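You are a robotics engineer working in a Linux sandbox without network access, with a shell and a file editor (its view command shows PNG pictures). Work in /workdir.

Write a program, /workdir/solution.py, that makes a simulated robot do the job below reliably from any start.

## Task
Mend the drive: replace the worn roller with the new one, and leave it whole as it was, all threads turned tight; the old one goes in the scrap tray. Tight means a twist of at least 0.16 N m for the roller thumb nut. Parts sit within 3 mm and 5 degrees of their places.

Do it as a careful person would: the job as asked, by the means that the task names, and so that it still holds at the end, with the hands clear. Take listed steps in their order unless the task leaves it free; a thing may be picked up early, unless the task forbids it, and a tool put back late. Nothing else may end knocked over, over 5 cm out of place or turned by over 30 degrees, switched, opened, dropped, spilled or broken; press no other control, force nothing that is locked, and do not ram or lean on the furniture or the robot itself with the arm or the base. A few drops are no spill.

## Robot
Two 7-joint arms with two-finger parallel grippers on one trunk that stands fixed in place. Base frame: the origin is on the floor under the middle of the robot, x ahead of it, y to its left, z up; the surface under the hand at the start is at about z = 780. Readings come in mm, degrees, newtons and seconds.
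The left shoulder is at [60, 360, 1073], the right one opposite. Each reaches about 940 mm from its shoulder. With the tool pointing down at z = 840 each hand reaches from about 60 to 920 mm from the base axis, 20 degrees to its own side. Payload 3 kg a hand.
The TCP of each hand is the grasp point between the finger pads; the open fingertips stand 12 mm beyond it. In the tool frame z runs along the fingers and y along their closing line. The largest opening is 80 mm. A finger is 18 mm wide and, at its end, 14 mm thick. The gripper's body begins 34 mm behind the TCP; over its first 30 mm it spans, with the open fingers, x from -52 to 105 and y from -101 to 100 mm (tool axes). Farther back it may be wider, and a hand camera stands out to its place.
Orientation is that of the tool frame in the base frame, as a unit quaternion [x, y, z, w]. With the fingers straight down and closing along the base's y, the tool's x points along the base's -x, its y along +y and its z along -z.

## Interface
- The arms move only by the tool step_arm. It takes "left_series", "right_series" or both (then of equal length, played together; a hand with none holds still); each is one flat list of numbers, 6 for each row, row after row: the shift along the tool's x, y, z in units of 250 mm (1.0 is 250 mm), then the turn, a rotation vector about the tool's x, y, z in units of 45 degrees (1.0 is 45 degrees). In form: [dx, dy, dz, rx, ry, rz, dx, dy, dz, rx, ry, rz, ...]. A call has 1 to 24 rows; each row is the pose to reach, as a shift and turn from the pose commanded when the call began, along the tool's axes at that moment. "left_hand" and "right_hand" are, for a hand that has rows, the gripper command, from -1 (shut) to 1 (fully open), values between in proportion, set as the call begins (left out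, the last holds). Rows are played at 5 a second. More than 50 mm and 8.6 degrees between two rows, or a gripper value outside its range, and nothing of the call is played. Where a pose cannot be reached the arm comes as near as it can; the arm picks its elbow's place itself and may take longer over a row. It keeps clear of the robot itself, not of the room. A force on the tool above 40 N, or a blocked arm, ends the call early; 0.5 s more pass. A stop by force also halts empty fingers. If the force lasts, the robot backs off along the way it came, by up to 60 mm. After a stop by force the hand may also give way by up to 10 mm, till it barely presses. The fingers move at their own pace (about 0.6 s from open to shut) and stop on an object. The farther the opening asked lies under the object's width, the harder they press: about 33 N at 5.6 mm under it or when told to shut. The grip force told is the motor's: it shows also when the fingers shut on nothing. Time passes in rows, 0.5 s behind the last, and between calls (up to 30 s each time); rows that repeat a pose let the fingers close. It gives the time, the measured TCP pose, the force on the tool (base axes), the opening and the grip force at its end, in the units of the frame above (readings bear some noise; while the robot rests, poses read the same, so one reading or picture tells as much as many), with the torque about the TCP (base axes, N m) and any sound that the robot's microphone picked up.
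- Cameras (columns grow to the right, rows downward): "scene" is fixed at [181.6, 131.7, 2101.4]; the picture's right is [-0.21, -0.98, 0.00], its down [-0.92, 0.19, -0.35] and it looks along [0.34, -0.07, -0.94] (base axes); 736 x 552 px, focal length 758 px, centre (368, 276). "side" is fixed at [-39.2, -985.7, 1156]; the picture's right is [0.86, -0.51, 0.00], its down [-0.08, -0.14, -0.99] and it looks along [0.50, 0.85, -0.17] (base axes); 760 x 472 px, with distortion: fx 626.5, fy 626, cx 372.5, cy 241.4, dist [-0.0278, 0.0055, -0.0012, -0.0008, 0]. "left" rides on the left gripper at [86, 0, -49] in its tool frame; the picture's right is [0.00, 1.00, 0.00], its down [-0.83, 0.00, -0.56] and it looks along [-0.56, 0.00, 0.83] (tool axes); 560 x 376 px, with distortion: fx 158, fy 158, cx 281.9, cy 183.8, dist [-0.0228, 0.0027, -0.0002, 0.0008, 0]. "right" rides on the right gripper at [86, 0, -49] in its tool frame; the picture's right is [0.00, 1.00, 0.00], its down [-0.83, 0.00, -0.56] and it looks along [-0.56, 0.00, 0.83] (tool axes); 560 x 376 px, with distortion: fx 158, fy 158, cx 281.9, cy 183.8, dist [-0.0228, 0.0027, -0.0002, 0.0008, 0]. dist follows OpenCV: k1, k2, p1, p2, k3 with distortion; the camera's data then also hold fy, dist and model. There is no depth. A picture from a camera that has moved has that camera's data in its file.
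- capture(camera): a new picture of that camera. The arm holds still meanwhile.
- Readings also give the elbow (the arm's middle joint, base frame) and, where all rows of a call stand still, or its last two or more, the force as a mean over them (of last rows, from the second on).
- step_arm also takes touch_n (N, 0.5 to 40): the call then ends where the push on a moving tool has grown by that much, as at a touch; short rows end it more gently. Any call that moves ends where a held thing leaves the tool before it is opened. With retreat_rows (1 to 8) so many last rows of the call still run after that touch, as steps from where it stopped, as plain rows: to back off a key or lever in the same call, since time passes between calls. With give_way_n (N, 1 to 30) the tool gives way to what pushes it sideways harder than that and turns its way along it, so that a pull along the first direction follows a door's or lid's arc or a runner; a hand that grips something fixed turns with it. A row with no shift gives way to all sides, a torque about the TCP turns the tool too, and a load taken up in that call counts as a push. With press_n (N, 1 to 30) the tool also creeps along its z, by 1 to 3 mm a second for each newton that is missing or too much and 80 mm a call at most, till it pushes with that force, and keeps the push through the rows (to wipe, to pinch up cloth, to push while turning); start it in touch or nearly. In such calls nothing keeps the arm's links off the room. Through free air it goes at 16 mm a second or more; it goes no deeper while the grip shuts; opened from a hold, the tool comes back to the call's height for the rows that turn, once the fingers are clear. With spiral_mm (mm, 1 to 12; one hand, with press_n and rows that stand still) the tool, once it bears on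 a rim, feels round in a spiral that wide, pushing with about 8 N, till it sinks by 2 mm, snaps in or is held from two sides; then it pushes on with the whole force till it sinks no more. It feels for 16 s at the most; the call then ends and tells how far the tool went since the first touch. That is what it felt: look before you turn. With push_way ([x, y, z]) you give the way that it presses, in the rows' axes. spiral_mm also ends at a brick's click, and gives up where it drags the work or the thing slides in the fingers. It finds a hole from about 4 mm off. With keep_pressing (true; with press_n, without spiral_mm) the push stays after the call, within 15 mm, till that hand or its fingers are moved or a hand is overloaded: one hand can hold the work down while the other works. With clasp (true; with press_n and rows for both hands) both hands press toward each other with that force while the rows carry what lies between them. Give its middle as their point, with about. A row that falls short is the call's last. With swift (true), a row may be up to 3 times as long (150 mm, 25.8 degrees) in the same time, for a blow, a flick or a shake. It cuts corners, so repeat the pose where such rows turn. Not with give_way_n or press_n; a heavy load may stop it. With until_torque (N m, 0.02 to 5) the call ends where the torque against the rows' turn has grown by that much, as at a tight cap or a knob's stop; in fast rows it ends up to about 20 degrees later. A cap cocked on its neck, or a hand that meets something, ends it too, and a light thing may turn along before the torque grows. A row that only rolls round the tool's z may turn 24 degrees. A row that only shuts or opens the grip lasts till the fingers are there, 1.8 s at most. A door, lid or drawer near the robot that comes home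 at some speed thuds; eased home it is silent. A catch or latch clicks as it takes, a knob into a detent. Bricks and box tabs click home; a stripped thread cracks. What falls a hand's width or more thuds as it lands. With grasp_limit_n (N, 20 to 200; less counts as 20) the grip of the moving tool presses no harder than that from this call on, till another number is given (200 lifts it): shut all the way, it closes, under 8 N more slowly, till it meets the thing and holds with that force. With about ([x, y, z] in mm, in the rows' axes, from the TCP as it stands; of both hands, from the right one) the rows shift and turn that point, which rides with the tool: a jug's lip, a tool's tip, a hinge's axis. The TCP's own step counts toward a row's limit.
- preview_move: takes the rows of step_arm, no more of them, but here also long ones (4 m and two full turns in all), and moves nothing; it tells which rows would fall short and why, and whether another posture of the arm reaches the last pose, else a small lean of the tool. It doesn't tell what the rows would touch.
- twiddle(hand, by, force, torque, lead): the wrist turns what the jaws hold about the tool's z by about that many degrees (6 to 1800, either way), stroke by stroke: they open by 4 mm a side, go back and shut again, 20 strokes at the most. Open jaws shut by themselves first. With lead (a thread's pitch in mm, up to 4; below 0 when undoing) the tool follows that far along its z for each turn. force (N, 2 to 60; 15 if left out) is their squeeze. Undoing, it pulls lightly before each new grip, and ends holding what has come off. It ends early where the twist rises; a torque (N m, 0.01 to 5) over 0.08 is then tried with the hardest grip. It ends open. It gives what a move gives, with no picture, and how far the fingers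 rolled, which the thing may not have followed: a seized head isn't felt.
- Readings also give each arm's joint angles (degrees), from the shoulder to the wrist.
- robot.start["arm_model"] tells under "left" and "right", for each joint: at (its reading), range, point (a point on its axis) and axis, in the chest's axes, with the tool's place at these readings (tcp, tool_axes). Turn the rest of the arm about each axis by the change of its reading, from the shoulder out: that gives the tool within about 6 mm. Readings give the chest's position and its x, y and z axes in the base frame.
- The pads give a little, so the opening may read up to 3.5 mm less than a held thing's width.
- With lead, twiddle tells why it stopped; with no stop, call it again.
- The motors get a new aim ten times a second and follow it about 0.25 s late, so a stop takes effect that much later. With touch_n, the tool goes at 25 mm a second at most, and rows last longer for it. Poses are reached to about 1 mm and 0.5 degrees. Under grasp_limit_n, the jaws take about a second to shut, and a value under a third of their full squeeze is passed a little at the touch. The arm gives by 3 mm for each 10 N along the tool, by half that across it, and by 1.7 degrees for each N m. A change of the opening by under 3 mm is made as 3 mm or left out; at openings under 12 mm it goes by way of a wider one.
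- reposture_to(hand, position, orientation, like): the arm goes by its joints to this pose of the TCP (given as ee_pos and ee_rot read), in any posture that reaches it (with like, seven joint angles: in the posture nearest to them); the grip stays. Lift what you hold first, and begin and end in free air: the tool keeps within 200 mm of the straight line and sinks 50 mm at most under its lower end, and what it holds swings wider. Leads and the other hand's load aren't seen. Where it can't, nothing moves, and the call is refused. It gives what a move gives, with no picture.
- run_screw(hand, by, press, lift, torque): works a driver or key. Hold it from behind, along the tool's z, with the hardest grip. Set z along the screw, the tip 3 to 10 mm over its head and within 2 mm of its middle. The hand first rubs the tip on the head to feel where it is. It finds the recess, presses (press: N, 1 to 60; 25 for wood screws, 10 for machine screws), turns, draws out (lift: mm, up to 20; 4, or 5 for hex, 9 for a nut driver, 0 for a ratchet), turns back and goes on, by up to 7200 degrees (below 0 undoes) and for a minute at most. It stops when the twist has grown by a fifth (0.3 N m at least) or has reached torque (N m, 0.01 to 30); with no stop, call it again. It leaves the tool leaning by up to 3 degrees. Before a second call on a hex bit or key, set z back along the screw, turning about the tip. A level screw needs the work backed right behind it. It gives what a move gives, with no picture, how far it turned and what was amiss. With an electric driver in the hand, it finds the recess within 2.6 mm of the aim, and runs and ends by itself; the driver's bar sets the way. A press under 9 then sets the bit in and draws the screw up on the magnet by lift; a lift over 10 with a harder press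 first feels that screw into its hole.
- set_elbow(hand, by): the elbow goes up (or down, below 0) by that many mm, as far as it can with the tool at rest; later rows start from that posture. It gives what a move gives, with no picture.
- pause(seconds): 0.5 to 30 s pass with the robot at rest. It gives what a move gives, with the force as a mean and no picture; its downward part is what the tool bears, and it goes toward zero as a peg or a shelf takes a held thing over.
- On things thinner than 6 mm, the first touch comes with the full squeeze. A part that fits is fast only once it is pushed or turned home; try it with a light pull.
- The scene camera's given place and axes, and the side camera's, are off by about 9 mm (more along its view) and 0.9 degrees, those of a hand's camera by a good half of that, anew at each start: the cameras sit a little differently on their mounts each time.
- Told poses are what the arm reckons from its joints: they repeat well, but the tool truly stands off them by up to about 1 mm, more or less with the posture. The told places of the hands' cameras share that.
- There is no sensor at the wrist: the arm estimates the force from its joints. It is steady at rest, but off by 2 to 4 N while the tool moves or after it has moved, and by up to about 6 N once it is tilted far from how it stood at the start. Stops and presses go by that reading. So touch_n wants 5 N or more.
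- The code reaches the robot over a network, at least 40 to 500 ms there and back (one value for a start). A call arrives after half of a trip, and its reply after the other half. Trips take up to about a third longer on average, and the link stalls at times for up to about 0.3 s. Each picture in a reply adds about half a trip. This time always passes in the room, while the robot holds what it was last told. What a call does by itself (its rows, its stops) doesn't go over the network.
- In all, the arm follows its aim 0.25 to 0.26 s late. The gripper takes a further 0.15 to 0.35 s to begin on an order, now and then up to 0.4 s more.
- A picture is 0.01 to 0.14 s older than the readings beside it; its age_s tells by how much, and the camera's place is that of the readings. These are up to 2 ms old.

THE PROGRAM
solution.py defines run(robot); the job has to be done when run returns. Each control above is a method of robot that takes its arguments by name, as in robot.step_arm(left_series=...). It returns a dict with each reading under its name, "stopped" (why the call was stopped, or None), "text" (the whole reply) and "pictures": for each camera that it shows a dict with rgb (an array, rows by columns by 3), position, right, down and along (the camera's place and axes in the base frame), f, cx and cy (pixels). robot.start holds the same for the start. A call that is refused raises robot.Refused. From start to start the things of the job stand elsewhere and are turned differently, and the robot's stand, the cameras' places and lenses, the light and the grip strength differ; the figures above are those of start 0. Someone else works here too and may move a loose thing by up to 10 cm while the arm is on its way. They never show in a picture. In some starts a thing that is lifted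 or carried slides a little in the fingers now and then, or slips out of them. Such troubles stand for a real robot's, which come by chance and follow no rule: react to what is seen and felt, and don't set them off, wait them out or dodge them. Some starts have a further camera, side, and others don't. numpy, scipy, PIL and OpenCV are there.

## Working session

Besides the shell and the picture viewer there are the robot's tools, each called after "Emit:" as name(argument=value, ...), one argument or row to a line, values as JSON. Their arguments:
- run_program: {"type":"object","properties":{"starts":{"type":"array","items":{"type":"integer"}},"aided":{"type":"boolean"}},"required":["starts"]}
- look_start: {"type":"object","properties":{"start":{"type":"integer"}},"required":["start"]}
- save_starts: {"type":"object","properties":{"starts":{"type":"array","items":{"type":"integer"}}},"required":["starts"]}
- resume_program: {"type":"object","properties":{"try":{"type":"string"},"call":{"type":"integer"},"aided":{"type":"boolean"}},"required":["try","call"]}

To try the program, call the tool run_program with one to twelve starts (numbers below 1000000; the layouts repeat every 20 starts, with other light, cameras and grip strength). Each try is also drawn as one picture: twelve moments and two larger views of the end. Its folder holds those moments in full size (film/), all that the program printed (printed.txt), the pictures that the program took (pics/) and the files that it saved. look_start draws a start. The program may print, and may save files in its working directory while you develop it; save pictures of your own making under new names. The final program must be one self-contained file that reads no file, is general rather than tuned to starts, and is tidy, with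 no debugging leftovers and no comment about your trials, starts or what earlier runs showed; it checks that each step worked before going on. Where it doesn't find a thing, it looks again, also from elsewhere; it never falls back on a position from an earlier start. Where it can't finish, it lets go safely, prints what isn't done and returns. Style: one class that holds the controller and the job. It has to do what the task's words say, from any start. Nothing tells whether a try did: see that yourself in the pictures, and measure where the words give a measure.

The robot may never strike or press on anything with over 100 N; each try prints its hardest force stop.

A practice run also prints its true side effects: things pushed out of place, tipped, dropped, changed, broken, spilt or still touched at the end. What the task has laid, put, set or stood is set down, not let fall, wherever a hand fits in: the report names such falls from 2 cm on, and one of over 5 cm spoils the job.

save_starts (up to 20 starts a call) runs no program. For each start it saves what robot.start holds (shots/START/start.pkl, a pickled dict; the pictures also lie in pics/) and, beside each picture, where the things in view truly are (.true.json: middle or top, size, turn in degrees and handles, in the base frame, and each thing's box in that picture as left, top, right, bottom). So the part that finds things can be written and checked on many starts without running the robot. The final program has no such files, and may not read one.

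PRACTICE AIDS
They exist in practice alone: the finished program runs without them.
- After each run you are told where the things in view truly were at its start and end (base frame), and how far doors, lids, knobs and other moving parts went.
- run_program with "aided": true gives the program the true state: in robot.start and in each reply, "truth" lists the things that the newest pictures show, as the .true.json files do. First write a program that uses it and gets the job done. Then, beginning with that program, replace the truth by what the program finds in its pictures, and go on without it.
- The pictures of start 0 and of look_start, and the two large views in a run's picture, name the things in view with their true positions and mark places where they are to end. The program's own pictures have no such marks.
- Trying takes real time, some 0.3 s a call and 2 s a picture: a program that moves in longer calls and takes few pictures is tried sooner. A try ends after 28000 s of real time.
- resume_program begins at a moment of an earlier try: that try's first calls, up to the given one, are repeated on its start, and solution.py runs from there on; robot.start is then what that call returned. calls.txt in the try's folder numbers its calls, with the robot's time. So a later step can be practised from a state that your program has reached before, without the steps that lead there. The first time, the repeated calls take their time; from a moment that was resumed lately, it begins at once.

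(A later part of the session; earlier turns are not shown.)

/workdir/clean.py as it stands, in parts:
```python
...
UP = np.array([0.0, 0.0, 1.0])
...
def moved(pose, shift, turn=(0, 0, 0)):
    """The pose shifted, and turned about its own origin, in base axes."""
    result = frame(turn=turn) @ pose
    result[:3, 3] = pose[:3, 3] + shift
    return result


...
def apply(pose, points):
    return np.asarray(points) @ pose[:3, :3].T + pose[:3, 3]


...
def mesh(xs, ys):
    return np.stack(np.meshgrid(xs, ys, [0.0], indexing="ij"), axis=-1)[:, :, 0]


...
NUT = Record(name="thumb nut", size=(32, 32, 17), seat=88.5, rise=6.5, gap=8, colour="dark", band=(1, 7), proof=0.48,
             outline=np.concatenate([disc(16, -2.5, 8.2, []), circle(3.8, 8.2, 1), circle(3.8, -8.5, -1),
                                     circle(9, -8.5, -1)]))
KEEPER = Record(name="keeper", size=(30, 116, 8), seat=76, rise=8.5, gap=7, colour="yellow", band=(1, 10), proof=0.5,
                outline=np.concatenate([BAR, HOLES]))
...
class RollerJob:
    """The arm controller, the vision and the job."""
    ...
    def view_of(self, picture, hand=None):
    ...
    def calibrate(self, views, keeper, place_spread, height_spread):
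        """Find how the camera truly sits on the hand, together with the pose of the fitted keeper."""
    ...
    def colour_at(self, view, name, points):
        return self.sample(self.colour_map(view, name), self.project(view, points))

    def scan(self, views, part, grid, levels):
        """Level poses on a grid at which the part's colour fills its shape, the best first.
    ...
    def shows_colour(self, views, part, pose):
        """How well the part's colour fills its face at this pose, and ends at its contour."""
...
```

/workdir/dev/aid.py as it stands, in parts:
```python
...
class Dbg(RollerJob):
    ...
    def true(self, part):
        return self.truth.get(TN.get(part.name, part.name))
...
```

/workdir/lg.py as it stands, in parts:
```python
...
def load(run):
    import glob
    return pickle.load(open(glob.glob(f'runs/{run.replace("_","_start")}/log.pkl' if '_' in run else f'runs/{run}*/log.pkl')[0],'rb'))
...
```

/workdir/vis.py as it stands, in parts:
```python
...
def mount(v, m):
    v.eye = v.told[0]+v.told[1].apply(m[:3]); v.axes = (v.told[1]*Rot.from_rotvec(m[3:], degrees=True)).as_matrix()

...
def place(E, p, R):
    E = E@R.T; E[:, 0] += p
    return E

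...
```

```bash
cd /workdir && ls shots | wc -l; ls shots | tr '\n' ' '; grep -h " bar \|calibrated" runs/015_start2[0-3]/notes.txt | cut -c1-120
```

```text
40
0 1 10 1001 1002 1003 1004 1005 1006 1007 1008 1009 1010 1011 1012 1013 1014 1015 1016 1017 1018 1019 11 12 127 13 14 15 16 17 18 19 2 3 4 5 6 7 8 9    5 #0 r bar keeper [596. -44. 856.] h-0.0 t0.0 q0.55 | true [601 -50 856] -90.0 0 | tcp [615.1, -39.2, 1089.7] w80.1
   8 #1 r calibrated keeper [598.2 -44.9 856. ] h0.2 t0.0 q0.76 | true [601 -50 856] -90.0 0 | tcp [625.6, -44.2, 1020.3
  12 #2 r calibrated keeper [599.9 -49.8 856. ] h0.3 t0.0 q0.78 | true [601 -50 856] -90.0 0 | tcp [598.1, -15.2, 1000.0
  15 #3 r calibrated keeper [599.9 -49.9 856. ] h0.3 t0.0 q0.78 | true [601 -50 856] -90.0 0 | tcp [630.7, -24.0, 940.5]
  18 #4 r calibrated keeper [599.9 -49.9 856. ] h0.3 t0.0 q0.80 | true [601 -50 856] -90.0 0 | tcp [599.9, -49.9, 905.4]
  23 #5 r calibrated keeper [599.9 -50.1 856. ] h0.4 t0.0 q0.79 | true [601 -50 856] -90.0 0 | tcp [670.1, -50.0, 904.8]
  26 #6 r calibrated keeper [600.2 -50.  856. ] h0.2 t0.0 q0.80 | true [601 -50 856] -90.0 0 | tcp [600.5, -50.2, 905.3]
  30 #7 r calibrated keeper [600.2 -50.  856. ] h0.2 t0.0 q0.81 | true [601 -50 856] -90.0 0 | tcp [599.8, -49.7, 904.2]
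  38 #7 r calibrated keeper [600.2 -50.  856. ] h0.1 t0.0 q0.81 | true [601 -50 856] -90.0 0 | tcp [599.4, -50.2, 903.1]
  48 #8 l calibrated keeper [600.1 -50.  856. ] h-0.1 t0.0 q0.77 | true [601 -50 856] -90.0 0 | tcp [630.8, -49.9, 1019.
  52 #9 l calibrated keeper [601.  -49.6 856. ] h-0.0 t0.0 q0.78 | true [601 -50 856] -90.0 0 | tcp [599.8, -79.4, 1000.
  55 #10 l calibrated keeper [601.2 -49.6 856. ] h-0.0 t0.0 q0.77 | true [601 -50 856] -90.0 0 | tcp [631.5, -75.8, 939.
  58 #11 l calibrated keeper [601.3 -49.6 856. ] h-0.1 t0.0 q0.80 | true [601 -50 856] -90.0 0 | tcp [601.4, -49.7, 904.
  63 #12 l calibrated keeper [601.3 -49.6 856. ] h0.0 t0.0 q0.79 | true [601 -50 856] -90.0 0 | tcp [671.7, -49.3, 905.1
  67 #13 l calibrated keeper [601.3 -49.7 856. ] h0.1 t0.0 q0.79 | true [601 -50 856] -90.0 0 | tcp [601.2, -49.5, 904.9
  70 #14 l calibrated keeper [601.3 -49.7 856. ] h0.1 t0.0 q0.80 | true [601 -50 856] -90.0 0 | tcp [601.2, -49.5, 905.3
  70 #14 l calibrated keeper [601.3 -49.7 856. ] h0.1 t0.0 q0.80 | true [601 -50 856] -90.0 0 | tcp [601.2, -49.5, 905.3
   5 #0 r bar keeper [695. -56. 856.] h-0.0 t0.0 q0.49 | true [701 -50 856] -90.0 0 | tcp [720.3, -58.0, 1090.0] w80.1
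   8 #1 r calibrated keeper [697.4 -54.8 856. ] h0.4 t0.0 q0.78 | true [701 -50 856] -90.0 0 | tcp [725.2, -55.8, 1020.6
  12 #2 r calibrated keeper [700.9 -51.1 856. ] h0.2 t0.0 q0.78 | true [701 -50 856] -90.0 0 | tcp [697.4, -24.0, 1000.2
  15 #3 r calibrated keeper [701.1 -50.9 856. ] h0.3 t0.0 q0.77 | true [701 -50 856] -90.0 0 | tcp [732.0, -25.2, 940.0]
  18 #4 r calibrated keeper [701.1 -50.9 856. ] h0.2 t0.0 q0.79 | true [701 -50 856] -90.0 0 | tcp [701.3, -51.2, 904.4]
  22 #5 r calibrated keeper [701.2 -51.1 856. ] h0.2 t0.0 q0.79 | true [701 -50 856] -90.0 0 | tcp [770.9, -51.2, 905.2]
  26 #6 r calibrated keeper [701.2 -51.  856. ] h0.2 t0.0 q0.79 | true [701 -50 856] -90.0 0 | tcp [701.5, -51.0, 904.9]
  30 #7 r calibrated keeper [701.2 -51.  856. ] h0.2 t0.0 q0.80 | true [701 -50 856] -90.0 0 | tcp [701.5, -51.2, 904.6]
  38 #7 r calibrated keeper [701.2 -51.  856.8] h0.1 t0.0 q0.80 | true [701 -50 856] -90.0 0 | tcp [700.7, -51.1, 903.1]
  48 #8 l calibrated keeper [701.2 -51.  856.8] h0.8 t0.0 q0.71 | true [701 -50 856] -90.0 0 | tcp [723.0, -46.1, 1020.6
  52 #9 l calibrated keeper [700.9 -50.5 856.8] h0.4 t0.0 q0.72 | true [701 -50 856] -90.0 0 | tcp [701.0, -80.7, 1000.9
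  55 #10 l calibrated keeper [700.9 -50.  856.8] h0.4 t0.0 q0.71 | true [701 -50 856] -90.0 0 | tcp [721.7, -69.3, 940.5
  59 #11 l calibrated keeper [700.9 -49.9 856.8] h0.1 t0.0 q0.75 | true [701 -50 856] -90.0 0 | tcp [700.8, -50.0, 906.2
  63 #12 l calibrated keeper [701.  -49.8 856.8] h-0.1 t0.0 q0.73 | true [701 -50 856] -90.0 0 | tcp [744.8, -35.3, 905.
  67 #13 l calibrated keeper [701.  -49.9 856.8] h-0.2 t0.0 q0.73 | true [701 -50 856] -90.0 0 | tcp [701.8, -50.1, 906.
  70 #14 l calibrated keeper [701.  -50.  856.8] h-0.2 t0.0 q0.75 | true [701 -50 856] -90.0 0 | tcp [700.5, -49.9, 905.
  70 #14 l calibrated keeper [701.  -50.  856.8] h-0.2 t0.0 q0.75 | true [701 -50 856] -90.0 0 | tcp [700.5, -49.9, 905.
   6 #0 r bar keeper [602. -98. 856.] h-0.0 t0.0 q0.45 | true [ 601 -100  856] -90.0 0 | tcp [638.9, -88.2, 1090.6] w80.
   8 #1 r calibrated keeper [603.3 -98.4 856. ] h0.1 t0.0 q0.77 | true [ 601 -100  856] -90.0 0 | tcp [632.0, -98.0, 101
  12 #2 r calibrated keeper [ 601.3 -100.4  856. ] h0.0 t0.0 q0.79 | true [ 601 -100  856] -90.0 0 | tcp [603.7, -68.8, 
  15 #3 r calibrated keeper [ 601.4 -100.3  856. ] h0.1 t0.0 q0.78 | true [ 601 -100  856] -90.0 0 | tcp [632.1, -74.1, 
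  18 #4 r calibrated keeper [ 601.5 -100.4  856. ] h-0.0 t0.0 q0.79 | true [ 601 -100  856] -90.0 0 | tcp [601.4, -99.9,
  22 #5 r calibrated keeper [ 601.5 -100.4  856. ] h-0.1 t0.0 q0.79 | true [ 601 -100  856] -90.0 0 | tcp [671.5, -100.5
  26 #6 r calibrated keeper [ 601.4 -100.2  856. ] h-0.2 t0.0 q0.80 | true [ 601 -100  856] -90.0 0 | tcp [601.1, -100.5
  30 #7 r calibrated keeper [ 601.4 -100.2  856. ] h-0.2 t0.0 q0.81 | true [ 601 -100  856] -90.0 0 | tcp [601.4, -100.3
  37 #7 r calibrated keeper [ 601.4 -100.2  856.6] h-0.2 t0.0 q0.81 | true [ 601 -100  856] -90.0 0 | tcp [601.9, -100.5
  47 #8 l calibrated keeper [ 601.4 -100.2  856.6] h0.4 t0.0 q0.77 | true [ 601 -100  856] -90.0 0 | tcp [631.1, -100.3,
  51 #9 l calibrated keeper [ 601.  -100.3  856.6] h0.2 t0.0 q0.77 | true [ 601 -100  856] -90.0 0 | tcp [601.0, -130.7,
  54 #10 l calibrated keeper [ 600.9 -100.3  856.6] h0.2 t0.0 q0.78 | true [ 601 -100  856] -90.0 0 | tcp [631.2, -126.0
  57 #11 l calibrated keeper [ 601.  -100.3  856.6] h0.1 t0.0 q0.80 | true [ 601 -100  856] -90.0 0 | tcp [600.6, -100.1
  61 #12 l calibrated keeper [ 601.  -100.3  856.6] h0.1 t0.0 q0.79 | true [ 601 -100  856] -90.0 0 | tcp [671.2, -100.3
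  65 #13 l calibrated keeper [ 600.9 -100.3  856.6] h0.1 t0.0 q0.79 | true [ 601 -100  856] -90.0 0 | tcp [601.6, -99.8,
  68 #14 l calibrated keeper [ 600.9 -100.3  856.6] h-0.0 t0.0 q0.80 | true [ 601 -100  856] -90.0 0 | tcp [600.1, -100.
  68 #14 l calibrated keeper [ 600.9 -100.3  856.6] h-0.0 t0.0 q0.80 | true [ 601 -100  856] -90.0 0 | tcp [600.1, -100.
   5 #0 r bar keeper [689.  -5. 856.] h-0.0 t0.0 q0.40 | true [701   0 856] -90.0 0 | tcp [713.4, 2.5, 1090.6] w80.1
   8 #1 r calibrated keeper [691.3  -6.  856. ] h-0.1 t0.0 q0.77 | true [701   0 856] -90.0 0 | tcp [719.4, -4.6, 1019.6
  12 #2 r calibrated keeper [694.9  -5.9 856. ] h-0.1 t0.0 q0.57 | true [701   0 856] -90.0 0 | tcp [690.8, 23.8, 1000.0
  15 #3 r calibrated keeper [700.9  -0.  856. ] h-0.2 t0.0 q0.73 | true [701   0 856] -90.0 0 | tcp [725.5, 20.0, 940.2]
  19 #4 r calibrated keeper [701.2   0.1 856. ] h-0.1 t0.0 q0.76 | true [701   0 856] -90.0 0 | tcp [701.0, 0.4, 905.1] 
  23 #5 r calibrated keeper [701.1  -0.  856. ] h-0.0 t0.0 q0.76 | true [701   0 856] -90.0 0 | tcp [765.4, -3.3, 904.6]
  27 #6 r calibrated keeper [701.    0.2 856. ] h-0.0 t0.0 q0.77 | true [701   0 856] -90.0 0 | tcp [701.1, -0.4, 905.6]
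  31 #7 r calibrated keeper [701.1   0.1 856. ] h-0.0 t0.0 q0.78 | true [701   0 856] -90.0 0 | tcp [701.4, 0.1, 904.6] 
  40 #7 r calibrated keeper [701.1   0.1 856.7] h0.0 t0.0 q0.78 | true [701   0 856] -90.0 0 | tcp [701.1, 0.1, 904.2] w
  49 #8 l calibrated keeper [701.    0.1 856.7] h0.2 t0.0 q0.76 | true [701   0 856] -90.0 0 | tcp [730.7, -0.1, 1020.6]
  54 #9 l calibrated keeper [700.8  -0.2 856.7] h0.1 t0.0 q0.78 | true [701   0 856] -90.0 0 | tcp [701.4, -30.3, 1001.0
  57 #10 l calibrated keeper [700.8  -0.3 856.7] h0.1 t0.0 q0.77 | true [701   0 856] -90.0 0 | tcp [730.9, -25.8, 940.8
  61 #11 l calibrated keeper [700.8  -0.4 856.7] h-0.1 t0.0 q0.80 | true [701   0 856] -90.0 0 | tcp [701.2, -0.4, 905.5
  65 #12 l calibrated keeper [700.9  -0.3 856.7] h-0.3 t0.0 q0.80 | true [701   0 856] -90.0 0 | tcp [765.4, 2.0, 905.5]
  69 #13 l calibrated keeper [700.9  -0.3 856.7] h-0.2 t0.0 q0.79 | true [701   0 856] -90.0 0 | tcp [701.2, -0.3, 905.5
  73 #14 l calibrated keeper [701.   -0.4 856.7] h-0.2 t0.0 q0.79 | true [701   0 856] -90.0 0 | tcp [701.1, -0.1, 905.6
  73 #14 l calibrated keeper [701.   -0.4 856.7] h-0.2 t0.0 q0.79 | true [701   0 856] -90.0 0 | tcp [701.1, -0.1, 905.6
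```

```bash
cd /workdir && cat > ds.py <<'E'
"""Offline data set from the pictures of runs and shots."""
import glob,json,os,re,numpy as np,cv2,importlib
from scipy.spatial.transform import Rotation
def truth(start):
    out={}
    for f in glob.glob(f'shots/{start%20}/pics/*.true.json'):
        t=json.load(open(f)); t=t['things'] if isinstance(t,dict) and 'things' in t else t
        for x in t:
            if 'centre' in x: out[x['name']]=np.array(x['centre'],float)
    return out
def pic(f):
    j=json.load(open(f[:-4]+'.json')); j['rgb']=cv2.cvtColor(cv2.imread(f),cv2.COLOR_BGR2RGB); return j
def state_of(j,hand,width=80):
    right,down,along=map(np.array,(j['right'],j['down'],j['along']))
    x=-0.826*down-0.564*along; z=-0.564*down+0.826*along
    p=np.array(j['position'])-86*x+49*z
    q=Rotation.from_matrix(np.c_[x,right,z]).as_quat()
    s={'chest position':[0,0,1073.]}
    for h in ('left','right'): s.update({h+'_ee_pos':list(p),h+'_ee_rot':list(q),h+'_grip_width':width})
    return s
class R: pass
def job(M):
    r=R(); r.start={h+k:v for h in('left','right') for k,v in (('_ee_pos',[0,0,0]),('_ee_rot',[0,1,0,0]))}
    return M.RollerJob(r)
def view(jb,f):
    hand='left' if 'left' in os.path.basename(f) else 'right'
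    p=pic(f); jb.state=state_of(p,hand); return jb.view_of(p,hand)
def starts():
    out={}
    for d in sorted(glob.glob('runs/*_start*')):
        n=int(d.split('start')[-1])
        if os.path.exists(d+'/pics/000_left.png') and len(glob.glob(d+'/pics/*.png'))>20 and int(d[5:8])>=13 and int(d[5:8]) not in (23,24,25,26): out[n]=d
    for d in glob.glob('shots/*'): out.setdefault(int(d[6:]),d)
    return dict(sorted(out.items()))
E
cat > t13.py <<'E'
import ds,sys,numpy as np,glob
import clean as M
from clean import *
from multiprocessing import Pool
def one(a):
    n,d=a; j=ds.job(M); T=ds.truth(n)['roller keeper']
    def bars(view, place, span):
        grid = mesh(place[0] + np.arange(-span, span, 3), place[1] + np.arange(-1.6 * span, 1.6 * span, 3))
        return j.scan([view], KEEPER, grid, [(j.bench + KEEPER.seat, True)])
    def like(view,bar):
        nut = moved(bar, (NUT.seat - KEEPER.seat) * UP)
        return j.shows_colour([view], KEEPER, bar),j.shows_colour([view], NUT, nut)
    s='%4d'%n
    for h in('left','right'):
        v=ds.view(j,d+f'/pics/000_{h}.png'); r=[]
        for b in bars(v,(640,0),280):
            a,c=like(v,b); r.append((a*(0.1+c),a,c,np.linalg.norm(b[:2,3]-T[:2]),b))
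        tr=max([x for x in r if x[3]<35],key=first,default=(0,0,0,0)); fa=max([x for x in r if x[3]>=35],key=first,default=(0,0,0,0,np.eye(4)))
        s+=' | true %.2f (%.2f %.2f) off %2.0f false %.2f (%.2f %.2f) %s'%(*tr[:4],*fa[:3],fa[4][:2,3].round())
    return s
if __name__=='__main__':
    with Pool(4) as p:
        for s in p.imap(one,ds.starts().items()): print(s)
E
nproc; time python t13.py
```

```text
2
   0 | true 0.44 (0.72 0.51) off 10 false 0.05 (0.49 0.00) [591.  -1.] | true 0.48 (0.71 0.58) off 11 false 0.05 (0.47 0.01) [ 594. -106.]
   1 | true 0.34 (0.71 0.37) off  8 false 0.06 (0.59 0.00) [693. -13.] | true 0.26 (0.68 0.28) off 17 false 0.00 (0.00 0.00) [0. 0.]
   2 | true 0.44 (0.71 0.52) off  5 false 0.00 (0.00 0.00) [0. 0.] | true 0.40 (0.73 0.46) off 13 false 0.05 (0.51 0.00) [ 585. -136.]
   3 | true 0.35 (0.74 0.38) off 11 false 0.00 (0.00 0.00) [0. 0.] | true 0.31 (0.69 0.35) off 25 false 0.06 (0.55 0.02) [693.  41.]
   4 | true 0.28 (0.71 0.30) off 16 false 0.00 (0.00 0.00) [0. 0.] | true 0.39 (0.75 0.42) off 15 false 0.00 (0.00 0.00) [0. 0.]
   5 | true 0.37 (0.75 0.40) off 11 false 0.05 (0.48 0.00) [693. -85.] | true 0.27 (0.56 0.37) off 27 false 0.17 (0.47 0.27) [675. -76.]
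   6 | true 0.47 (0.70 0.56) off  9 false 0.05 (0.54 0.00) [594. -58.] | true 0.49 (0.74 0.56) off  9 false 0.00 (0.00 0.00) [0. 0.]
   7 | true 0.35 (0.72 0.38) off 20 false 0.14 (0.64 0.12) [ 720. -436.] | true 0.45 (0.73 0.51) off 12 false 0.05 (0.52 0.00) [693.   5.]
   8 | true 0.55 (0.76 0.63) off  6 false 0.06 (0.47 0.03) [ 714. -442.] | true 0.44 (0.77 0.47) off 18 false 0.20 (0.59 0.24) [600.  14.]
   9 | true 0.39 (0.75 0.43) off 10 false 0.04 (0.40 0.00) [ 693. -310.] | true 0.26 (0.74 0.25) off 17 false 0.04 (0.45 0.00) [873. 323.]
  10 | true 0.56 (0.77 0.62) off 11 false 0.05 (0.52 0.00) [546. 152.] | true 0.43 (0.70 0.52) off  5 false 0.06 (0.49 0.02) [546.  47.]
  11 | true 0.62 (0.74 0.73) off 12 false 0.05 (0.52 0.00) [591. -13.] | true 0.47 (0.75 0.52) off 15 false 0.05 (0.53 0.00) [ 597. -100.]
  12 | true 0.29 (0.72 0.31) off 15 false 0.04 (0.44 0.00) [ 762. -388.] | true 0.45 (0.77 0.49) off 11 false 0.00 (0.00 0.00) [0. 0.]
  13 | true 0.46 (0.75 0.51) off 12 false 0.05 (0.53 0.00) [540.  44.] | true 0.45 (0.70 0.54) off  9 false 0.05 (0.53 0.00) [540. -55.]
  14 | true 0.51 (0.73 0.59) off  6 false 0.08 (0.53 0.05) [600.   2.] | true 0.34 (0.69 0.38) off 13 false 0.05 (0.50 0.00) [594. -13.]
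  15 | true 0.39 (0.71 0.45) off  6 false 0.00 (0.00 0.00) [0. 0.] | true 0.39 (0.72 0.44) off  6 false 0.00 (0.00 0.00) [0. 0.]
  16 | true 0.52 (0.75 0.59) off 10 false 0.08 (0.78 0.00) [ 639. -382.] | true 0.36 (0.70 0.42) off  7 false 0.05 (0.48 0.01) [597.  41.]
  17 | true 0.36 (0.68 0.43) off 13 false 0.04 (0.42 0.00) [699. -94.] | true 0.33 (0.73 0.36) off 20 false 0.00 (0.00 0.00) [0. 0.]
  18 | true 0.00 (0.00 0.00) off  0 false 0.03 (0.32 0.00) [ 702. -349.] | true 0.26 (0.74 0.25) off  2 false 0.05 (0.52 0.00) [750. -88.]
  19 | true 0.29 (0.68 0.33) off 16 false 0.00 (0.00 0.00) [0. 0.] | true 0.26 (0.74 0.25) off 24 false 0.00 (0.00 0.00) [0. 0.]
  20 | true 0.48 (0.72 0.57) off 19 false 0.05 (0.49 0.01) [585.  -4.] | true 0.39 (0.67 0.48) off  7 false 0.07 (0.49 0.05) [600. -97.]
  21 | true 0.19 (0.69 0.18) off 16 false 0.06 (0.55 0.00) [693. -10.] | true 0.41 (0.73 0.46) off 14 false 0.00 (0.00 0.00) [0. 0.]
  22 | true 0.58 (0.78 0.64) off 14 false 0.11 (0.48 0.12) [609. -31.] | true 0.52 (0.75 0.60) off  3 false 0.21 (0.36 0.48) [ 834. -172.]
  23 | true 0.37 (0.72 0.41) off 17 false 0.05 (0.48 0.00) [690. -37.] | true 0.31 (0.71 0.34) off 15 false 0.07 (0.59 0.01) [684. -31.]
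  24 | true 0.41 (0.75 0.45) off  7 false 0.00 (0.00 0.00) [0. 0.] | true 0.28 (0.65 0.33) off 18 false 0.04 (0.42 0.00) [687. -46.]
  25 | true 0.45 (0.71 0.53) off  8 false 0.05 (0.48 0.00) [699.  -4.] | true 0.16 (0.63 0.16) off 16 false 0.04 (0.44 0.00) [693. -97.]
  26 | true 0.22 (0.75 0.20) off  7 false 0.06 (0.51 0.01) [ 594. -136.] | true 0.29 (0.71 0.31) off 14 false 0.03 (0.33 0.00) [765. 203.]
  27 | true 0.26 (0.71 0.27) off 17 false 0.08 (0.66 0.02) [ 726. -433.] | true 0.31 (0.72 0.32) off  9 false 0.00 (0.00 0.00) [0. 0.]
  29 | true 0.29 (0.71 0.31) off 15 false 0.10 (0.55 0.07) [738.  35.] | true 0.55 (0.68 0.71) off  9 false 0.00 (0.00 0.00) [0. 0.]
  30 | true 0.40 (0.68 0.49) off  9 false 0.05 (0.51 0.00) [546. 137.] | true 0.62 (0.71 0.77) off  3 false 0.06 (0.48 0.02) [549.  38.]
  32 | true 0.35 (0.68 0.41) off  2 false 0.00 (0.00 0.00) [0. 0.] | true 0.36 (0.74 0.39) off  9 false 0.04 (0.40 0.00) [654.  -1.]
  33 | true 0.40 (0.71 0.46) off  8 false 0.05 (0.47 0.00) [549. -37.] | true 0.53 (0.76 0.59) off 11 false 0.00 (0.00 0.00) [0. 0.]
  36 | true 0.53 (0.76 0.59) off 11 false 0.08 (0.58 0.03) [ 699. -382.] | true 0.58 (0.74 0.69) off  9 false 0.07 (0.49 0.04) [600.  41.]
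  38 | true 0.24 (0.38 0.55) off 27 false 0.13 (0.33 0.31) [732. -13.] | true 0.38 (0.62 0.52) off 15 false 0.00 (0.00 0.00) [0. 0.]
  40 | true 0.39 (0.77 0.41) off  7 false 0.05 (0.52 0.00) [594. -13.] | true 0.46 (0.73 0.53) off 13 false 0.00 (0.00 0.00) [0. 0.]
  42 | true 0.48 (0.78 0.51) off 15 false 0.05 (0.48 0.00) [603. -46.] | true 0.32 (0.72 0.34) off 16 false 0.00 (0.00 0.00) [0. 0.]
  44 | true 0.50 (0.72 0.59) off  8 false 0.05 (0.49 0.01) [696. -37.] | true 0.32 (0.76 0.32) off 11 false 0.05 (0.49 0.00) [702.  50.]
  45 | true 0.43 (0.71 0.50) off 12 false 0.06 (0.53 0.02) [693. -91.] | true 0.38 (0.71 0.44) off 14 false 0.05 (0.53 0.00) [687. -85.]
  48 | true 0.43 (0.71 0.50) off  7 false 0.06 (0.61 0.00) [ 639. -436.] | true 0.39 (0.66 0.49) off  7 false 0.05 (0.50 0.00) [597.  -7.]
  49 | true 0.33 (0.70 0.37) off 18 false 0.04 (0.43 0.00) [747. -43.] | true 0.30 (0.74 0.31) off 16 false 0.05 (0.55 0.00) [738.  35.]
  55 | true 0.39 (0.75 0.42) off  8 false 0.05 (0.51 0.00) [645.  47.] | true 0.36 (0.68 0.43) off 10 false 0.05 (0.51 0.00) [642. -34.]
  56 | true 0.37 (0.74 0.40) off 11 false 0.31 (0.67 0.36) [ 660. -433.] | true 0.43 (0.74 0.48) off  7 false 0.00 (0.00 0.00) [0. 0.]
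  57 | true 0.44 (0.72 0.51) off  9 false 0.00 (0.00 0.00) [0. 0.] | true 0.31 (0.68 0.36) off 14 false 0.05 (0.48 0.00) [690. -16.]
  58 | true 0.32 (0.74 0.33) off 15 false 0.05 (0.55 0.00) [738.  -7.] | true 0.38 (0.75 0.41) off 11 false 0.05 (0.49 0.00) [747. -10.]
 100 | true 0.40 (0.73 0.45) off 16 false 0.00 (0.00 0.00) [0. 0.] | true 0.39 (0.70 0.45) off 21 false 0.00 (0.00 0.00) [0. 0.]
 101 | true 0.43 (0.71 0.51) off  9 false 0.05 (0.54 0.00) [693. -10.] | true 0.31 (0.75 0.31) off  7 false 0.05 (0.46 0.00) [708.  -4.]
 102 | true 0.57 (0.73 0.67) off 12 false 0.10 (0.47 0.11) [597. -31.] | true 0.39 (0.77 0.41) off 24 false 0.20 (0.59 0.23) [ 582. -133.]
 103 | true 0.45 (0.72 0.52) off 14 false 0.07 (0.49 0.05) [687.  38.] | true 0.23 (0.39 0.48) off 15 false 0.00 (0.00 0.00) [0. 0.]
 104 | true 0.33 (0.71 0.36) off 11 false 0.07 (0.50 0.03) [693.  35.] | true 0.34 (0.71 0.37) off 16 false 0.05 (0.51 0.00) [690. -43.]
 105 | true 0.38 (0.71 0.43) off 20 false 0.05 (0.50 0.00) [684.  -1.] | true 0.41 (0.72 0.47) off 12 false 0.00 (0.00 0.00) [0. 0.]
 106 | true 0.34 (0.73 0.37) off 22 false 0.21 (0.60 0.25) [ 582. -130.] | true 0.41 (0.75 0.44) off  7 false 0.00 (0.00 0.00) [0. 0.]
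 107 | true 0.39 (0.70 0.46) off 12 false 0.06 (0.60 0.00) [ 774. -406.] | true 0.39 (0.70 0.47) off 17 false 0.04 (0.41 0.00) [699.  92.]
 108 | true 0.48 (0.74 0.54) off 13 false 0.05 (0.45 0.01) [591.  14.] | true 0.44 (0.71 0.52) off  9 false 0.00 (0.00 0.00) [0. 0.]
 109 | true 0.25 (0.73 0.25) off 16 false 0.06 (0.44 0.03) [747. -58.] | true 0.28 (0.69 0.31) off 11 false 0.05 (0.48 0.00) [741. -40.]
 110 | true 0.39 (0.73 0.44) off  9 false 0.26 (0.61 0.34) [ 591. -394.] | true 0.35 (0.72 0.38) off 14 false 0.06 (0.57 0.00) [540. 134.]
 111 | true 0.59 (0.71 0.74) off  4 false 0.05 (0.47 0.01) [603. -13.] | true 0.43 (0.68 0.53) off 10 false 0.00 (0.00 0.00) [0. 0.]
 112 | true 0.40 (0.74 0.44) off  8 false 0.22 (0.38 0.46) [906. -52.] | true 0.34 (0.71 0.38) off  4 false 0.00 (0.00 0.00) [0. 0.]
 113 | true 0.38 (0.80 0.37) off 11 false 0.00 (0.00 0.00) [0. 0.] | true 0.33 (0.78 0.32) off  2 false 0.14 (0.35 0.31) [840.  26.]
 114 | true 0.44 (0.72 0.51) off  7 false 0.05 (0.53 0.00) [597.  -7.] | true 0.40 (0.74 0.45) off 19 false 0.05 (0.53 0.00) [ 588. -100.]
 115 | true 0.46 (0.74 0.52) off  4 false 0.05 (0.47 0.02) [651. -37.] | true 0.38 (0.71 0.43) off 19 false 0.00 (0.00 0.00) [0. 0.]
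 116 | true 0.37 (0.68 0.44) off  4 false 0.06 (0.52 0.01) [600. 143.] | true 0.44 (0.69 0.54) off  9 false 0.00 (0.00 0.00) [0. 0.]
 117 | true 0.31 (0.71 0.34) off  8 false 0.00 (0.00 0.00) [0. 0.] | true 0.38 (0.72 0.42) off 18 false 0.05 (0.51 0.00) [ 687. -103.]
 118 | true 0.31 (0.69 0.35) off 12 false 0.00 (0.00 0.00) [0. 0.] | true 0.32 (0.74 0.33) off  4 false 0.06 (0.56 0.00) [750. -13.]
 119 | true 0.37 (0.71 0.42) off 25 false 0.05 (0.47 0.00) [ 783. -346.] | true 0.28 (0.66 0.33) off 19 false 0.00 (0.00 0.00) [0. 0.]
 120 | true 0.31 (0.70 0.33) off 11 false 0.05 (0.52 0.00) [594.  -4.] | true 0.31 (0.70 0.34) off 24 false 0.12 (0.58 0.10) [582. -82.]
 121 | true 0.29 (0.70 0.31) off  6 false 0.00 (0.00 0.00) [0. 0.] | true 0.20 (0.48 0.31) off 13 false 0.04 (0.37 0.01) [705.  -1.]
 122 | true 0.61 (0.70 0.76) off 15 false 0.05 (0.50 0.00) [603. -28.] | true 0.29 (0.60 0.39) off 16 false 0.04 (0.41 0.01) [594. -52.]
 123 | true 0.42 (0.74 0.47) off 23 false 0.22 (0.62 0.25) [681.  29.] | true 0.30 (0.77 0.29) off 25 false 0.17 (0.58 0.19) [675. -28.]
 124 | true 0.36 (0.70 0.42) off 14 false 0.05 (0.53 0.00) [693.  47.] | true 0.35 (0.70 0.40) off 15 false 0.05 (0.52 0.00) [690. -46.]
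 125 | true 0.31 (0.69 0.35) off 11 false 0.05 (0.47 0.00) [ 699. -100.] | true 0.37 (0.73 0.41) off 14 false 0.00 (0.00 0.00) [0. 0.]
 126 | true 0.63 (0.72 0.78) off  2 false 0.05 (0.51 0.01) [603. -46.] | true 0.33 (0.73 0.35) off 12 false 0.00 (0.00 0.00) [0. 0.]
 127 | true 0.21 (0.72 0.20) off 28 false 0.32 (0.66 0.38) [ 717. -436.] | true 0.23 (0.71 0.23) off 18 false 0.05 (0.53 0.00) [687.   8.]
 128 | true 0.32 (0.70 0.36) off 25 false 0.06 (0.49 0.01) [579.  17.] | true 0.38 (0.70 0.45) off 13 false 0.05 (0.51 0.00) [594.   2.]
 129 | true 0.45 (0.71 0.53) off 15 false 0.06 (0.51 0.01) [741.  47.] | true 0.45 (0.75 0.50) off 21 false 0.19 (0.56 0.23) [732. -31.]
 130 | true 0.42 (0.75 0.46) off  6 false 0.03 (0.34 0.00) [ 861. -235.] | true 0.40 (0.72 0.45) off  5 false 0.05 (0.47 0.00) [549.  44.]
 131 | true 0.50 (0.79 0.53) off 10 false 0.05 (0.47 0.00) [594.  -4.] | true 0.45 (0.73 0.51) off 16 false 0.05 (0.47 0.01) [ 594. -100.]
 132 | true 0.43 (0.71 0.50) off 14 false 0.06 (0.53 0.02) [639.  -7.] | true 0.36 (0.72 0.39) off 20 false 0.05 (0.46 0.00) [642.  -7.]
 133 | true 0.55 (0.75 0.63) off  5 false 0.06 (0.56 0.01) [546.  53.] | true 0.61 (0.69 0.79) off  8 false 0.05 (0.49 0.00) [552. -61.]
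 134 | true 0.36 (0.74 0.39) off 14 false 0.00 (0.00 0.00) [0. 0.] | true 0.34 (0.70 0.39) off 13 false 0.05 (0.45 0.00) [ 594. -109.]
 138 | true 0.39 (0.75 0.42) off 17 false 0.00 (0.00 0.00) [0. 0.] | true 0.24 (0.72 0.23) off 24 false 0.17 (0.60 0.19) [732. -82.]
1001 | true 0.31 (0.68 0.36) off  8 false 0.11 (0.39 0.18) [885. 152.] | true 0.29 (0.69 0.32) off 11 false 0.06 (0.51 0.03) [693. -85.]
1002 | true 0.50 (0.77 0.55) off  7 false 0.05 (0.48 0.00) [594. -55.] | true 0.45 (0.78 0.48) off 13 false 0.00 (0.00 0.00) [0. 0.]
1003 | true 0.40 (0.75 0.43) off 19 false 0.00 (0.00 0.00) [0. 0.] | true 0.48 (0.72 0.56) off  6 false 0.05 (0.53 0.00) [696. -40.]
1004 | true 0.37 (0.71 0.42) off 11 false 0.05 (0.48 0.00) [693. -37.] | true 0.37 (0.71 0.42) off 12 false 0.00 (0.00 0.00) [0. 0.]
1005 | true 0.34 (0.72 0.37) off 11 false 0.05 (0.43 0.01) [ 699. -103.] | true 0.41 (0.73 0.46) off 18 false 0.05 (0.51 0.00) [684. -91.]
1006 | true 0.38 (0.66 0.48) off 16 false 0.04 (0.44 0.00) [585. -52.] | true 0.39 (0.74 0.43) off 13 false 0.05 (0.51 0.00) [ 591. -148.]
1007 | true 0.35 (0.73 0.38) off 12 false 0.08 (0.62 0.03) [ 792. -445.] | true 0.27 (0.71 0.27) off 12 false 0.00 (0.00 0.00) [0. 0.]
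1008 | true 0.40 (0.69 0.47) off  1 false 0.06 (0.53 0.01) [603.  14.] | true 0.55 (0.76 0.62) off 16 false 0.00 (0.00 0.00) [0. 0.]
1009 | true 0.26 (0.62 0.33) off 21 false 0.05 (0.42 0.02) [732.  44.] | true 0.32 (0.74 0.33) off 11 false 0.05 (0.49 0.00) [747.  41.]
1010 | true 0.35 (0.67 0.42) off 16 false 0.21 (0.62 0.23) [ 639. -397.] | true 0.32 (0.73 0.33) off  7 false 0.00 (0.00 0.00) [0. 0.]
1011 | true 0.50 (0.73 0.58) off  4 false 0.00 (0.00 0.00) [0. 0.] | true 0.35 (0.68 0.41) off 10 false 0.05 (0.50 0.00) [594. -91.]
1012 | true 0.43 (0.76 0.46) off 13 false 0.05 (0.49 0.00) [642.  11.] | true 0.59 (0.74 0.69) off 13 false 0.00 (0.00 0.00) [0. 0.]
1013 | true 0.41 (0.69 0.50) off 17 false 0.05 (0.52 0.00) [537.  41.] | true 0.50 (0.72 0.59) off  9 false 0.06 (0.47 0.03) [543. -61.]
1014 | true 0.55 (0.74 0.64) off  6 false 0.05 (0.47 0.00) [606.  -4.] | true 0.37 (0.71 0.42) off 12 false 0.05 (0.52 0.00) [594. -85.]
1015 | true 0.54 (0.72 0.65) off 17 false 0.10 (0.55 0.08) [648.  44.] | true 0.40 (0.66 0.51) off  4 false 0.00 (0.00 0.00) [0. 0.]
1016 | true 0.63 (0.74 0.75) off 11 false 0.05 (0.48 0.01) [597. 161.] | true 0.53 (0.73 0.63) off  8 false 0.05 (0.48 0.00) [600.  35.]
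1017 | true 0.40 (0.66 0.50) off 18 false 0.04 (0.42 0.01) [690. -85.] | true 0.34 (0.62 0.46) off 16 false 0.00 (0.00 0.00) [0. 0.]
1018 | true 0.43 (0.72 0.51) off  8 false 0.00 (0.00 0.00) [0. 0.] | true 0.36 (0.68 0.43) off 25 false 0.18 (0.55 0.24) [729. -82.]
1019 | true 0.33 (0.71 0.37) off 20 false 0.05 (0.54 0.00) [681. -10.] | true 0.34 (0.72 0.37) off  3 false 0.00 (0.00 0.00) [0. 0.]
real	0m16.629s
user	0m30.710s
sys	0m1.536s
```

```bash
cd /workdir && cat > t14.py <<'E'
import ds,sys,numpy as np,glob
import clean as M
from clean import *
from multiprocessing import Pool
def one(a):
    n,d=a; j=ds.job(M); T=ds.truth(n)['roller keeper']
    fs=sorted(glob.glob(d+'/pics/*_right.png'))[1:5]
    if len(fs)<4: return ''
    def bars(view, place, span):
        grid = mesh(place[0] + np.arange(-span, span, 3), place[1] + np.arange(-1.6 * span, 1.6 * span, 3))
        return j.scan([view], KEEPER, grid, [(j.bench + KEEPER.seat, True)])
    def like(view,bar):
        nut = moved(bar, (NUT.seat - KEEPER.seat) * UP)
        beside=apply(bar,mesh([-26,-21,21,26],np.arange(-45,46,6.)))
        g=j.colour_at(view,'bench',beside).reshape(2,-1).mean(1).max()
        return j.shows_colour([view], KEEPER, bar)*(0.1+j.shows_colour([view], NUT, nut)),g
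    s='%4d'%n
    c=[]
    for h in('left','right'):
        v=ds.view(j,d+f'/pics/000_{h}.png')
        c+=[(*like(v,b),np.linalg.norm(b[:2,3]-T[:2])) for b in bars(v,(640,0),280)]
    s+=' start true %.2f g%.2f false %.2f g%.2f'%(*max([x for x in c if x[2]<60])[:2],*max([x for x in c if x[2]>=60],default=(0,0))[:2])
    v=ds.view(j,fs[0]); p=np.array(j.state['right_ee_pos'])-[30,0,0]
    sc,g,b=max([(*like(v,b),b) for b in bars(v,p,100)],key=first)
    s+=' | over %.2f g%.2f off %3.0f'%(sc,g,np.linalg.norm(b[:2,3]-T[:2]))
    k,q=j.calibrate([v],b,6,0.5); s+=' q0 %.2f |'%q
    j.mount['right']=np.zeros(6); vs=[]; k=b
    for f in fs[1:]:
        vs.append(ds.view(j,f)); k,q=j.calibrate(vs,k,6,0.5); s+=' %.2f'%q
    return s
if __name__=='__main__':
    with Pool(2) as p:
        for s in p.imap(one,ds.starts().items()):
            if s: print(s)
E
time python t14.py
```

```text
   5 start true 0.37 g0.11 false 0.00 g0.00 | over 0.55 g0.00 off  13 q0 0.82 | 0.78 0.78 0.77
   6 start true 0.49 g0.12 false 0.00 g0.00 | over 0.46 g0.00 off   4 q0 0.82 | 0.76 0.78 0.74
   7 start true 0.45 g0.18 false 0.14 g0.27 | over 0.40 g0.00 off   1 q0 0.71 | 0.69 0.76 0.76
   8 start true 0.55 g0.13 false 0.06 g0.11 | over 0.48 g0.00 off   7 q0 0.75 | 0.79 0.79 0.79
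   9 start true 0.39 g0.23 false 0.04 g0.93 | over 0.38 g0.00 off   4 q0 0.70 | 0.71 0.71 0.73
  10 start true 0.56 g0.23 false 0.00 g0.00 | over 0.34 g0.00 off  10 q0 0.81 | 0.73 0.76 0.76
  11 start true 0.62 g0.18 false 0.00 g0.00 | over 0.49 g0.00 off   4 q0 0.71 | 0.74 0.73 0.72
  14 start true 0.51 g0.18 false 0.00 g0.00 | over 0.40 g0.00 off   5 q0 0.78 | 0.78 0.79 0.79
  15 start true 0.39 g0.08 false 0.00 g0.00 | over 0.57 g0.00 off   2 q0 0.77 | 0.75 0.76 0.74
  17 start true 0.36 g0.17 false 0.00 g0.00 | over 0.61 g0.00 off   5 q0 0.81 | 0.76 0.80 0.76
  19 start true 0.29 g0.27 false 0.00 g0.00 | over 0.42 g0.00 off  13 q0 0.73 | 0.74 0.76 0.75
  20 start true 0.48 g0.13 false 0.00 g0.00 | over 0.53 g0.00 off   8 q0 0.82 | 0.76 0.78 0.78
  21 start true 0.41 g0.18 false 0.00 g0.00 | over 0.50 g0.00 off   8 q0 0.85 | 0.78 0.78 0.77
  22 start true 0.58 g0.13 false 0.21 g0.00 | over 0.45 g0.00 off   2 q0 0.83 | 0.77 0.79 0.78
  23 start true 0.37 g0.19 false 0.00 g0.00 | over 0.49 g0.00 off  12 q0 0.77 | 0.78 0.57 0.74
  24 start true 0.41 g0.14 false 0.00 g0.00 | over 0.53 g0.00 off  10 q0 0.83 | 0.80 0.80 0.79
  25 start true 0.45 g0.23 false 0.00 g0.00 | over 0.52 g0.00 off   4 q0 0.84 | 0.77 0.76 0.75
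  26 start true 0.29 g0.15 false 0.03 g1.00 | over 0.30 g0.00 off   9 q0 0.70 | 0.79 0.80 0.78
  27 start true 0.31 g0.04 false 0.08 g0.89 | over 0.42 g0.00 off   6 q0 0.80 | 0.70 0.71 0.71
  29 start true 0.55 g0.16 false 0.00 g0.00 | over 0.43 g0.00 off   4 q0 0.70 | 0.71 0.72 0.73
  30 start true 0.62 g0.13 false 0.06 g0.00 | over 0.62 g0.00 off   4 q0 0.81 | 0.81 0.78 0.79
  32 start true 0.36 g0.07 false 0.00 g0.00 | over 0.52 g0.00 off   5 q0 0.83 | 0.79 0.80 0.79
  33 start true 0.53 g0.05 false 0.00 g0.00 | over 0.54 g0.00 off   7 q0 0.85 | 0.77 0.78 0.79
  36 start true 0.58 g0.13 false 0.08 g0.82 | over 0.50 g0.00 off   5 q0 0.74 | 0.75 0.78 0.77
  38 start true 0.38 g0.11 false 0.05 g0.00 | over 0.58 g0.00 off   4 q0 0.82 | 0.85 0.84 0.81
  40 start true 0.46 g0.18 false 0.00 g0.00 | over 0.54 g0.00 off   6 q0 0.84 | 0.80 0.79 0.77
  42 start true 0.48 g0.12 false 0.00 g0.00 | over 0.50 g0.00 off   7 q0 0.72 | 0.72 0.72 0.69
  44 start true 0.50 g0.12 false 0.00 g0.00 | over 0.52 g0.00 off   5 q0 0.79 | 0.74 0.76 0.76
  45 start true 0.43 g0.19 false 0.00 g0.00 | over 0.48 g0.00 off  13 q0 0.85 | 0.76 0.62 0.75
  48 start true 0.43 g0.06 false 0.06 g1.00 | over 0.48 g0.00 off   5 q0 0.81 | 0.77 0.78 0.76
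  49 start true 0.33 g0.19 false 0.00 g0.00 | over 0.37 g0.00 off  11 q0 0.65 | 0.63 0.68 0.66
  55 start true 0.39 g0.18 false 0.00 g0.00 | over 0.53 g0.00 off   2 q0 0.84 | 0.79 0.80 0.79
  56 start true 0.43 g0.07 false 0.31 g0.00 | over 0.52 g0.00 off   6 q0 0.75 | 0.75 0.79 0.76
  57 start true 0.44 g0.17 false 0.00 g0.00 | over 0.54 g0.00 off   4 q0 0.83 | 0.79 0.79 0.78
  58 start true 0.38 g0.19 false 0.00 g0.00 | over 0.56 g0.00 off   2 q0 0.76 | 0.75 0.79 0.76
 100 start true 0.40 g0.20 false 0.00 g0.00 | over 0.50 g0.00 off   9 q0 0.72 | 0.74 0.73 0.72
 101 start true 0.43 g0.24 false 0.00 g0.00 | over 0.47 g0.00 off   4 q0 0.75 | 0.75 0.76 0.74
 102 start true 0.57 g0.12 false 0.10 g0.02 | over 0.51 g0.00 off   9 q0 0.84 | 0.77 0.79 0.77
 103 start true 0.45 g0.19 false 0.00 g0.00 | over 0.59 g0.00 off   2 q0 0.74 | 0.73 0.75 0.73
 104 start true 0.34 g0.17 false 0.00 g0.00 | over 0.55 g0.00 off   6 q0 0.80 | 0.77 0.77 0.74
 105 start true 0.41 g0.13 false 0.00 g0.00 | over 0.63 g0.00 off   7 q0 0.86 | 0.80 0.82 0.81
 106 start true 0.41 g0.07 false 0.00 g0.00 | over 0.49 g0.00 off   3 q0 0.77 | 0.74 0.79 0.77
 107 start true 0.39 g0.11 false 0.06 g1.00 | over 0.54 g0.00 off   8 q0 0.76 | 0.79 0.80 0.82
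 108 start true 0.48 g0.18 false 0.00 g0.00 | over 0.34 g0.00 off   9 q0 0.76 | 0.79 0.58 0.81
 109 start true 0.28 g0.09 false 0.00 g0.00 | over 0.43 g0.00 off  10 q0 0.72 | 0.72 0.72 0.76
 110 start true 0.39 g0.10 false 0.26 g0.18 | over 0.41 g0.00 off  10 q0 0.71 | 0.72 0.73 0.73
 111 start true 0.59 g0.13 false 0.00 g0.00 | over 0.55 g0.00 off   5 q0 0.81 | 0.76 0.77 0.74
 112 start true 0.40 g0.12 false 0.22 g0.05 | over 0.54 g0.00 off   3 q0 0.76 | 0.74 0.76 0.75
 113 start true 0.38 g0.09 false 0.14 g0.00 | over 0.36 g0.00 off   4 q0 0.76 | 0.75 0.75 0.73
 114 start true 0.44 g0.12 false 0.00 g0.00 | over 0.59 g0.00 off   9 q0 0.83 | 0.76 0.78 0.77
 115 start true 0.46 g0.10 false 0.00 g0.00 | over 0.53 g0.00 off   7 q0 0.80 | 0.77 0.79 0.77
 116 start true 0.44 g0.12 false 0.00 g0.00 | over 0.48 g0.00 off   6 q0 0.78 | 0.79 0.78 0.77
 117 start true 0.38 g0.17 false 0.00 g0.00 | over 0.57 g0.00 off   7 q0 0.82 | 0.81 0.79 0.78
 118 start true 0.32 g0.14 false 0.00 g0.00 | over 0.44 g0.00 off   5 q0 0.83 | 0.79 0.80 0.79
 119 start true 0.37 g0.19 false 0.05 g1.00 | over 0.38 g0.00 off  11 q0 0.79 | 0.80 0.79 0.78
 120 start true 0.31 g0.07 false 0.00 g0.00 | over 0.53 g0.00 off  14 q0 0.75 | 0.75 0.72 0.72
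 121 start true 0.29 g0.12 false 0.00 g0.00 | over 0.36 g0.00 off   9 q0 0.87 | 0.79 0.78 0.78
 122 start true 0.61 g0.20 false 0.05 g0.00 | over 0.65 g0.00 off   7 q0 0.74 | 0.75 0.76 0.77
 123 start true 0.42 g0.18 false 0.00 g0.00 | over 0.53 g0.00 off   9 q0 0.75 | 0.79 0.80 0.79
 124 start true 0.36 g0.21 false 0.00 g0.00 | over 0.39 g0.00 off  10 q0 0.69 | 0.68 0.70 0.69
 125 start true 0.37 g0.12 false 0.00 g0.00 | over 0.49 g0.00 off   6 q0 0.81 | 0.78 0.78 0.76
 126 start true 0.63 g0.16 false 0.00 g0.00 | over 0.48 g0.00 off   6 q0 0.74 | 0.73 0.74 0.73
 127 start true 0.23 g0.10 false 0.32 g0.06 | over 0.26 g1.00 off 616 q0 0.33 | 0.18 0.21 0.19
 128 start true 0.38 g0.16 false 0.00 g0.00 | over 0.45 g0.00 off   9 q0 0.80 | 0.78 0.79 0.76
 129 start true 0.45 g0.17 false 0.00 g0.00 | over 0.48 g0.00 off   3 q0 0.79 | 0.71 0.74 0.78
 130 start true 0.42 g0.13 false 0.03 g0.75 | over 0.35 g0.00 off   3 q0 0.74 | 0.75 0.76 0.74
 131 start true 0.50 g0.15 false 0.00 g0.00 | over 0.55 g0.00 off  11 q0 0.80 | 0.75 0.75 0.71
 132 start true 0.43 g0.16 false 0.00 g0.00 | over 0.42 g0.00 off   8 q0 0.69 | 0.68 0.69 0.67
 133 start true 0.61 g0.18 false 0.05 g0.06 | over 0.58 g0.00 off   6 q0 0.81 | 0.77 0.78 0.77
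 134 start true 0.36 g0.07 false 0.00 g0.00 | over 0.44 g0.00 off   9 q0 0.78 | 0.74 0.73 0.71
 138 start true 0.39 g0.11 false 0.00 g0.00 | over 0.49 g0.00 off   7 q0 0.78 | 0.77 0.77 0.75
real	0m26.088s
user	0m48.147s
sys	0m1.695s
```

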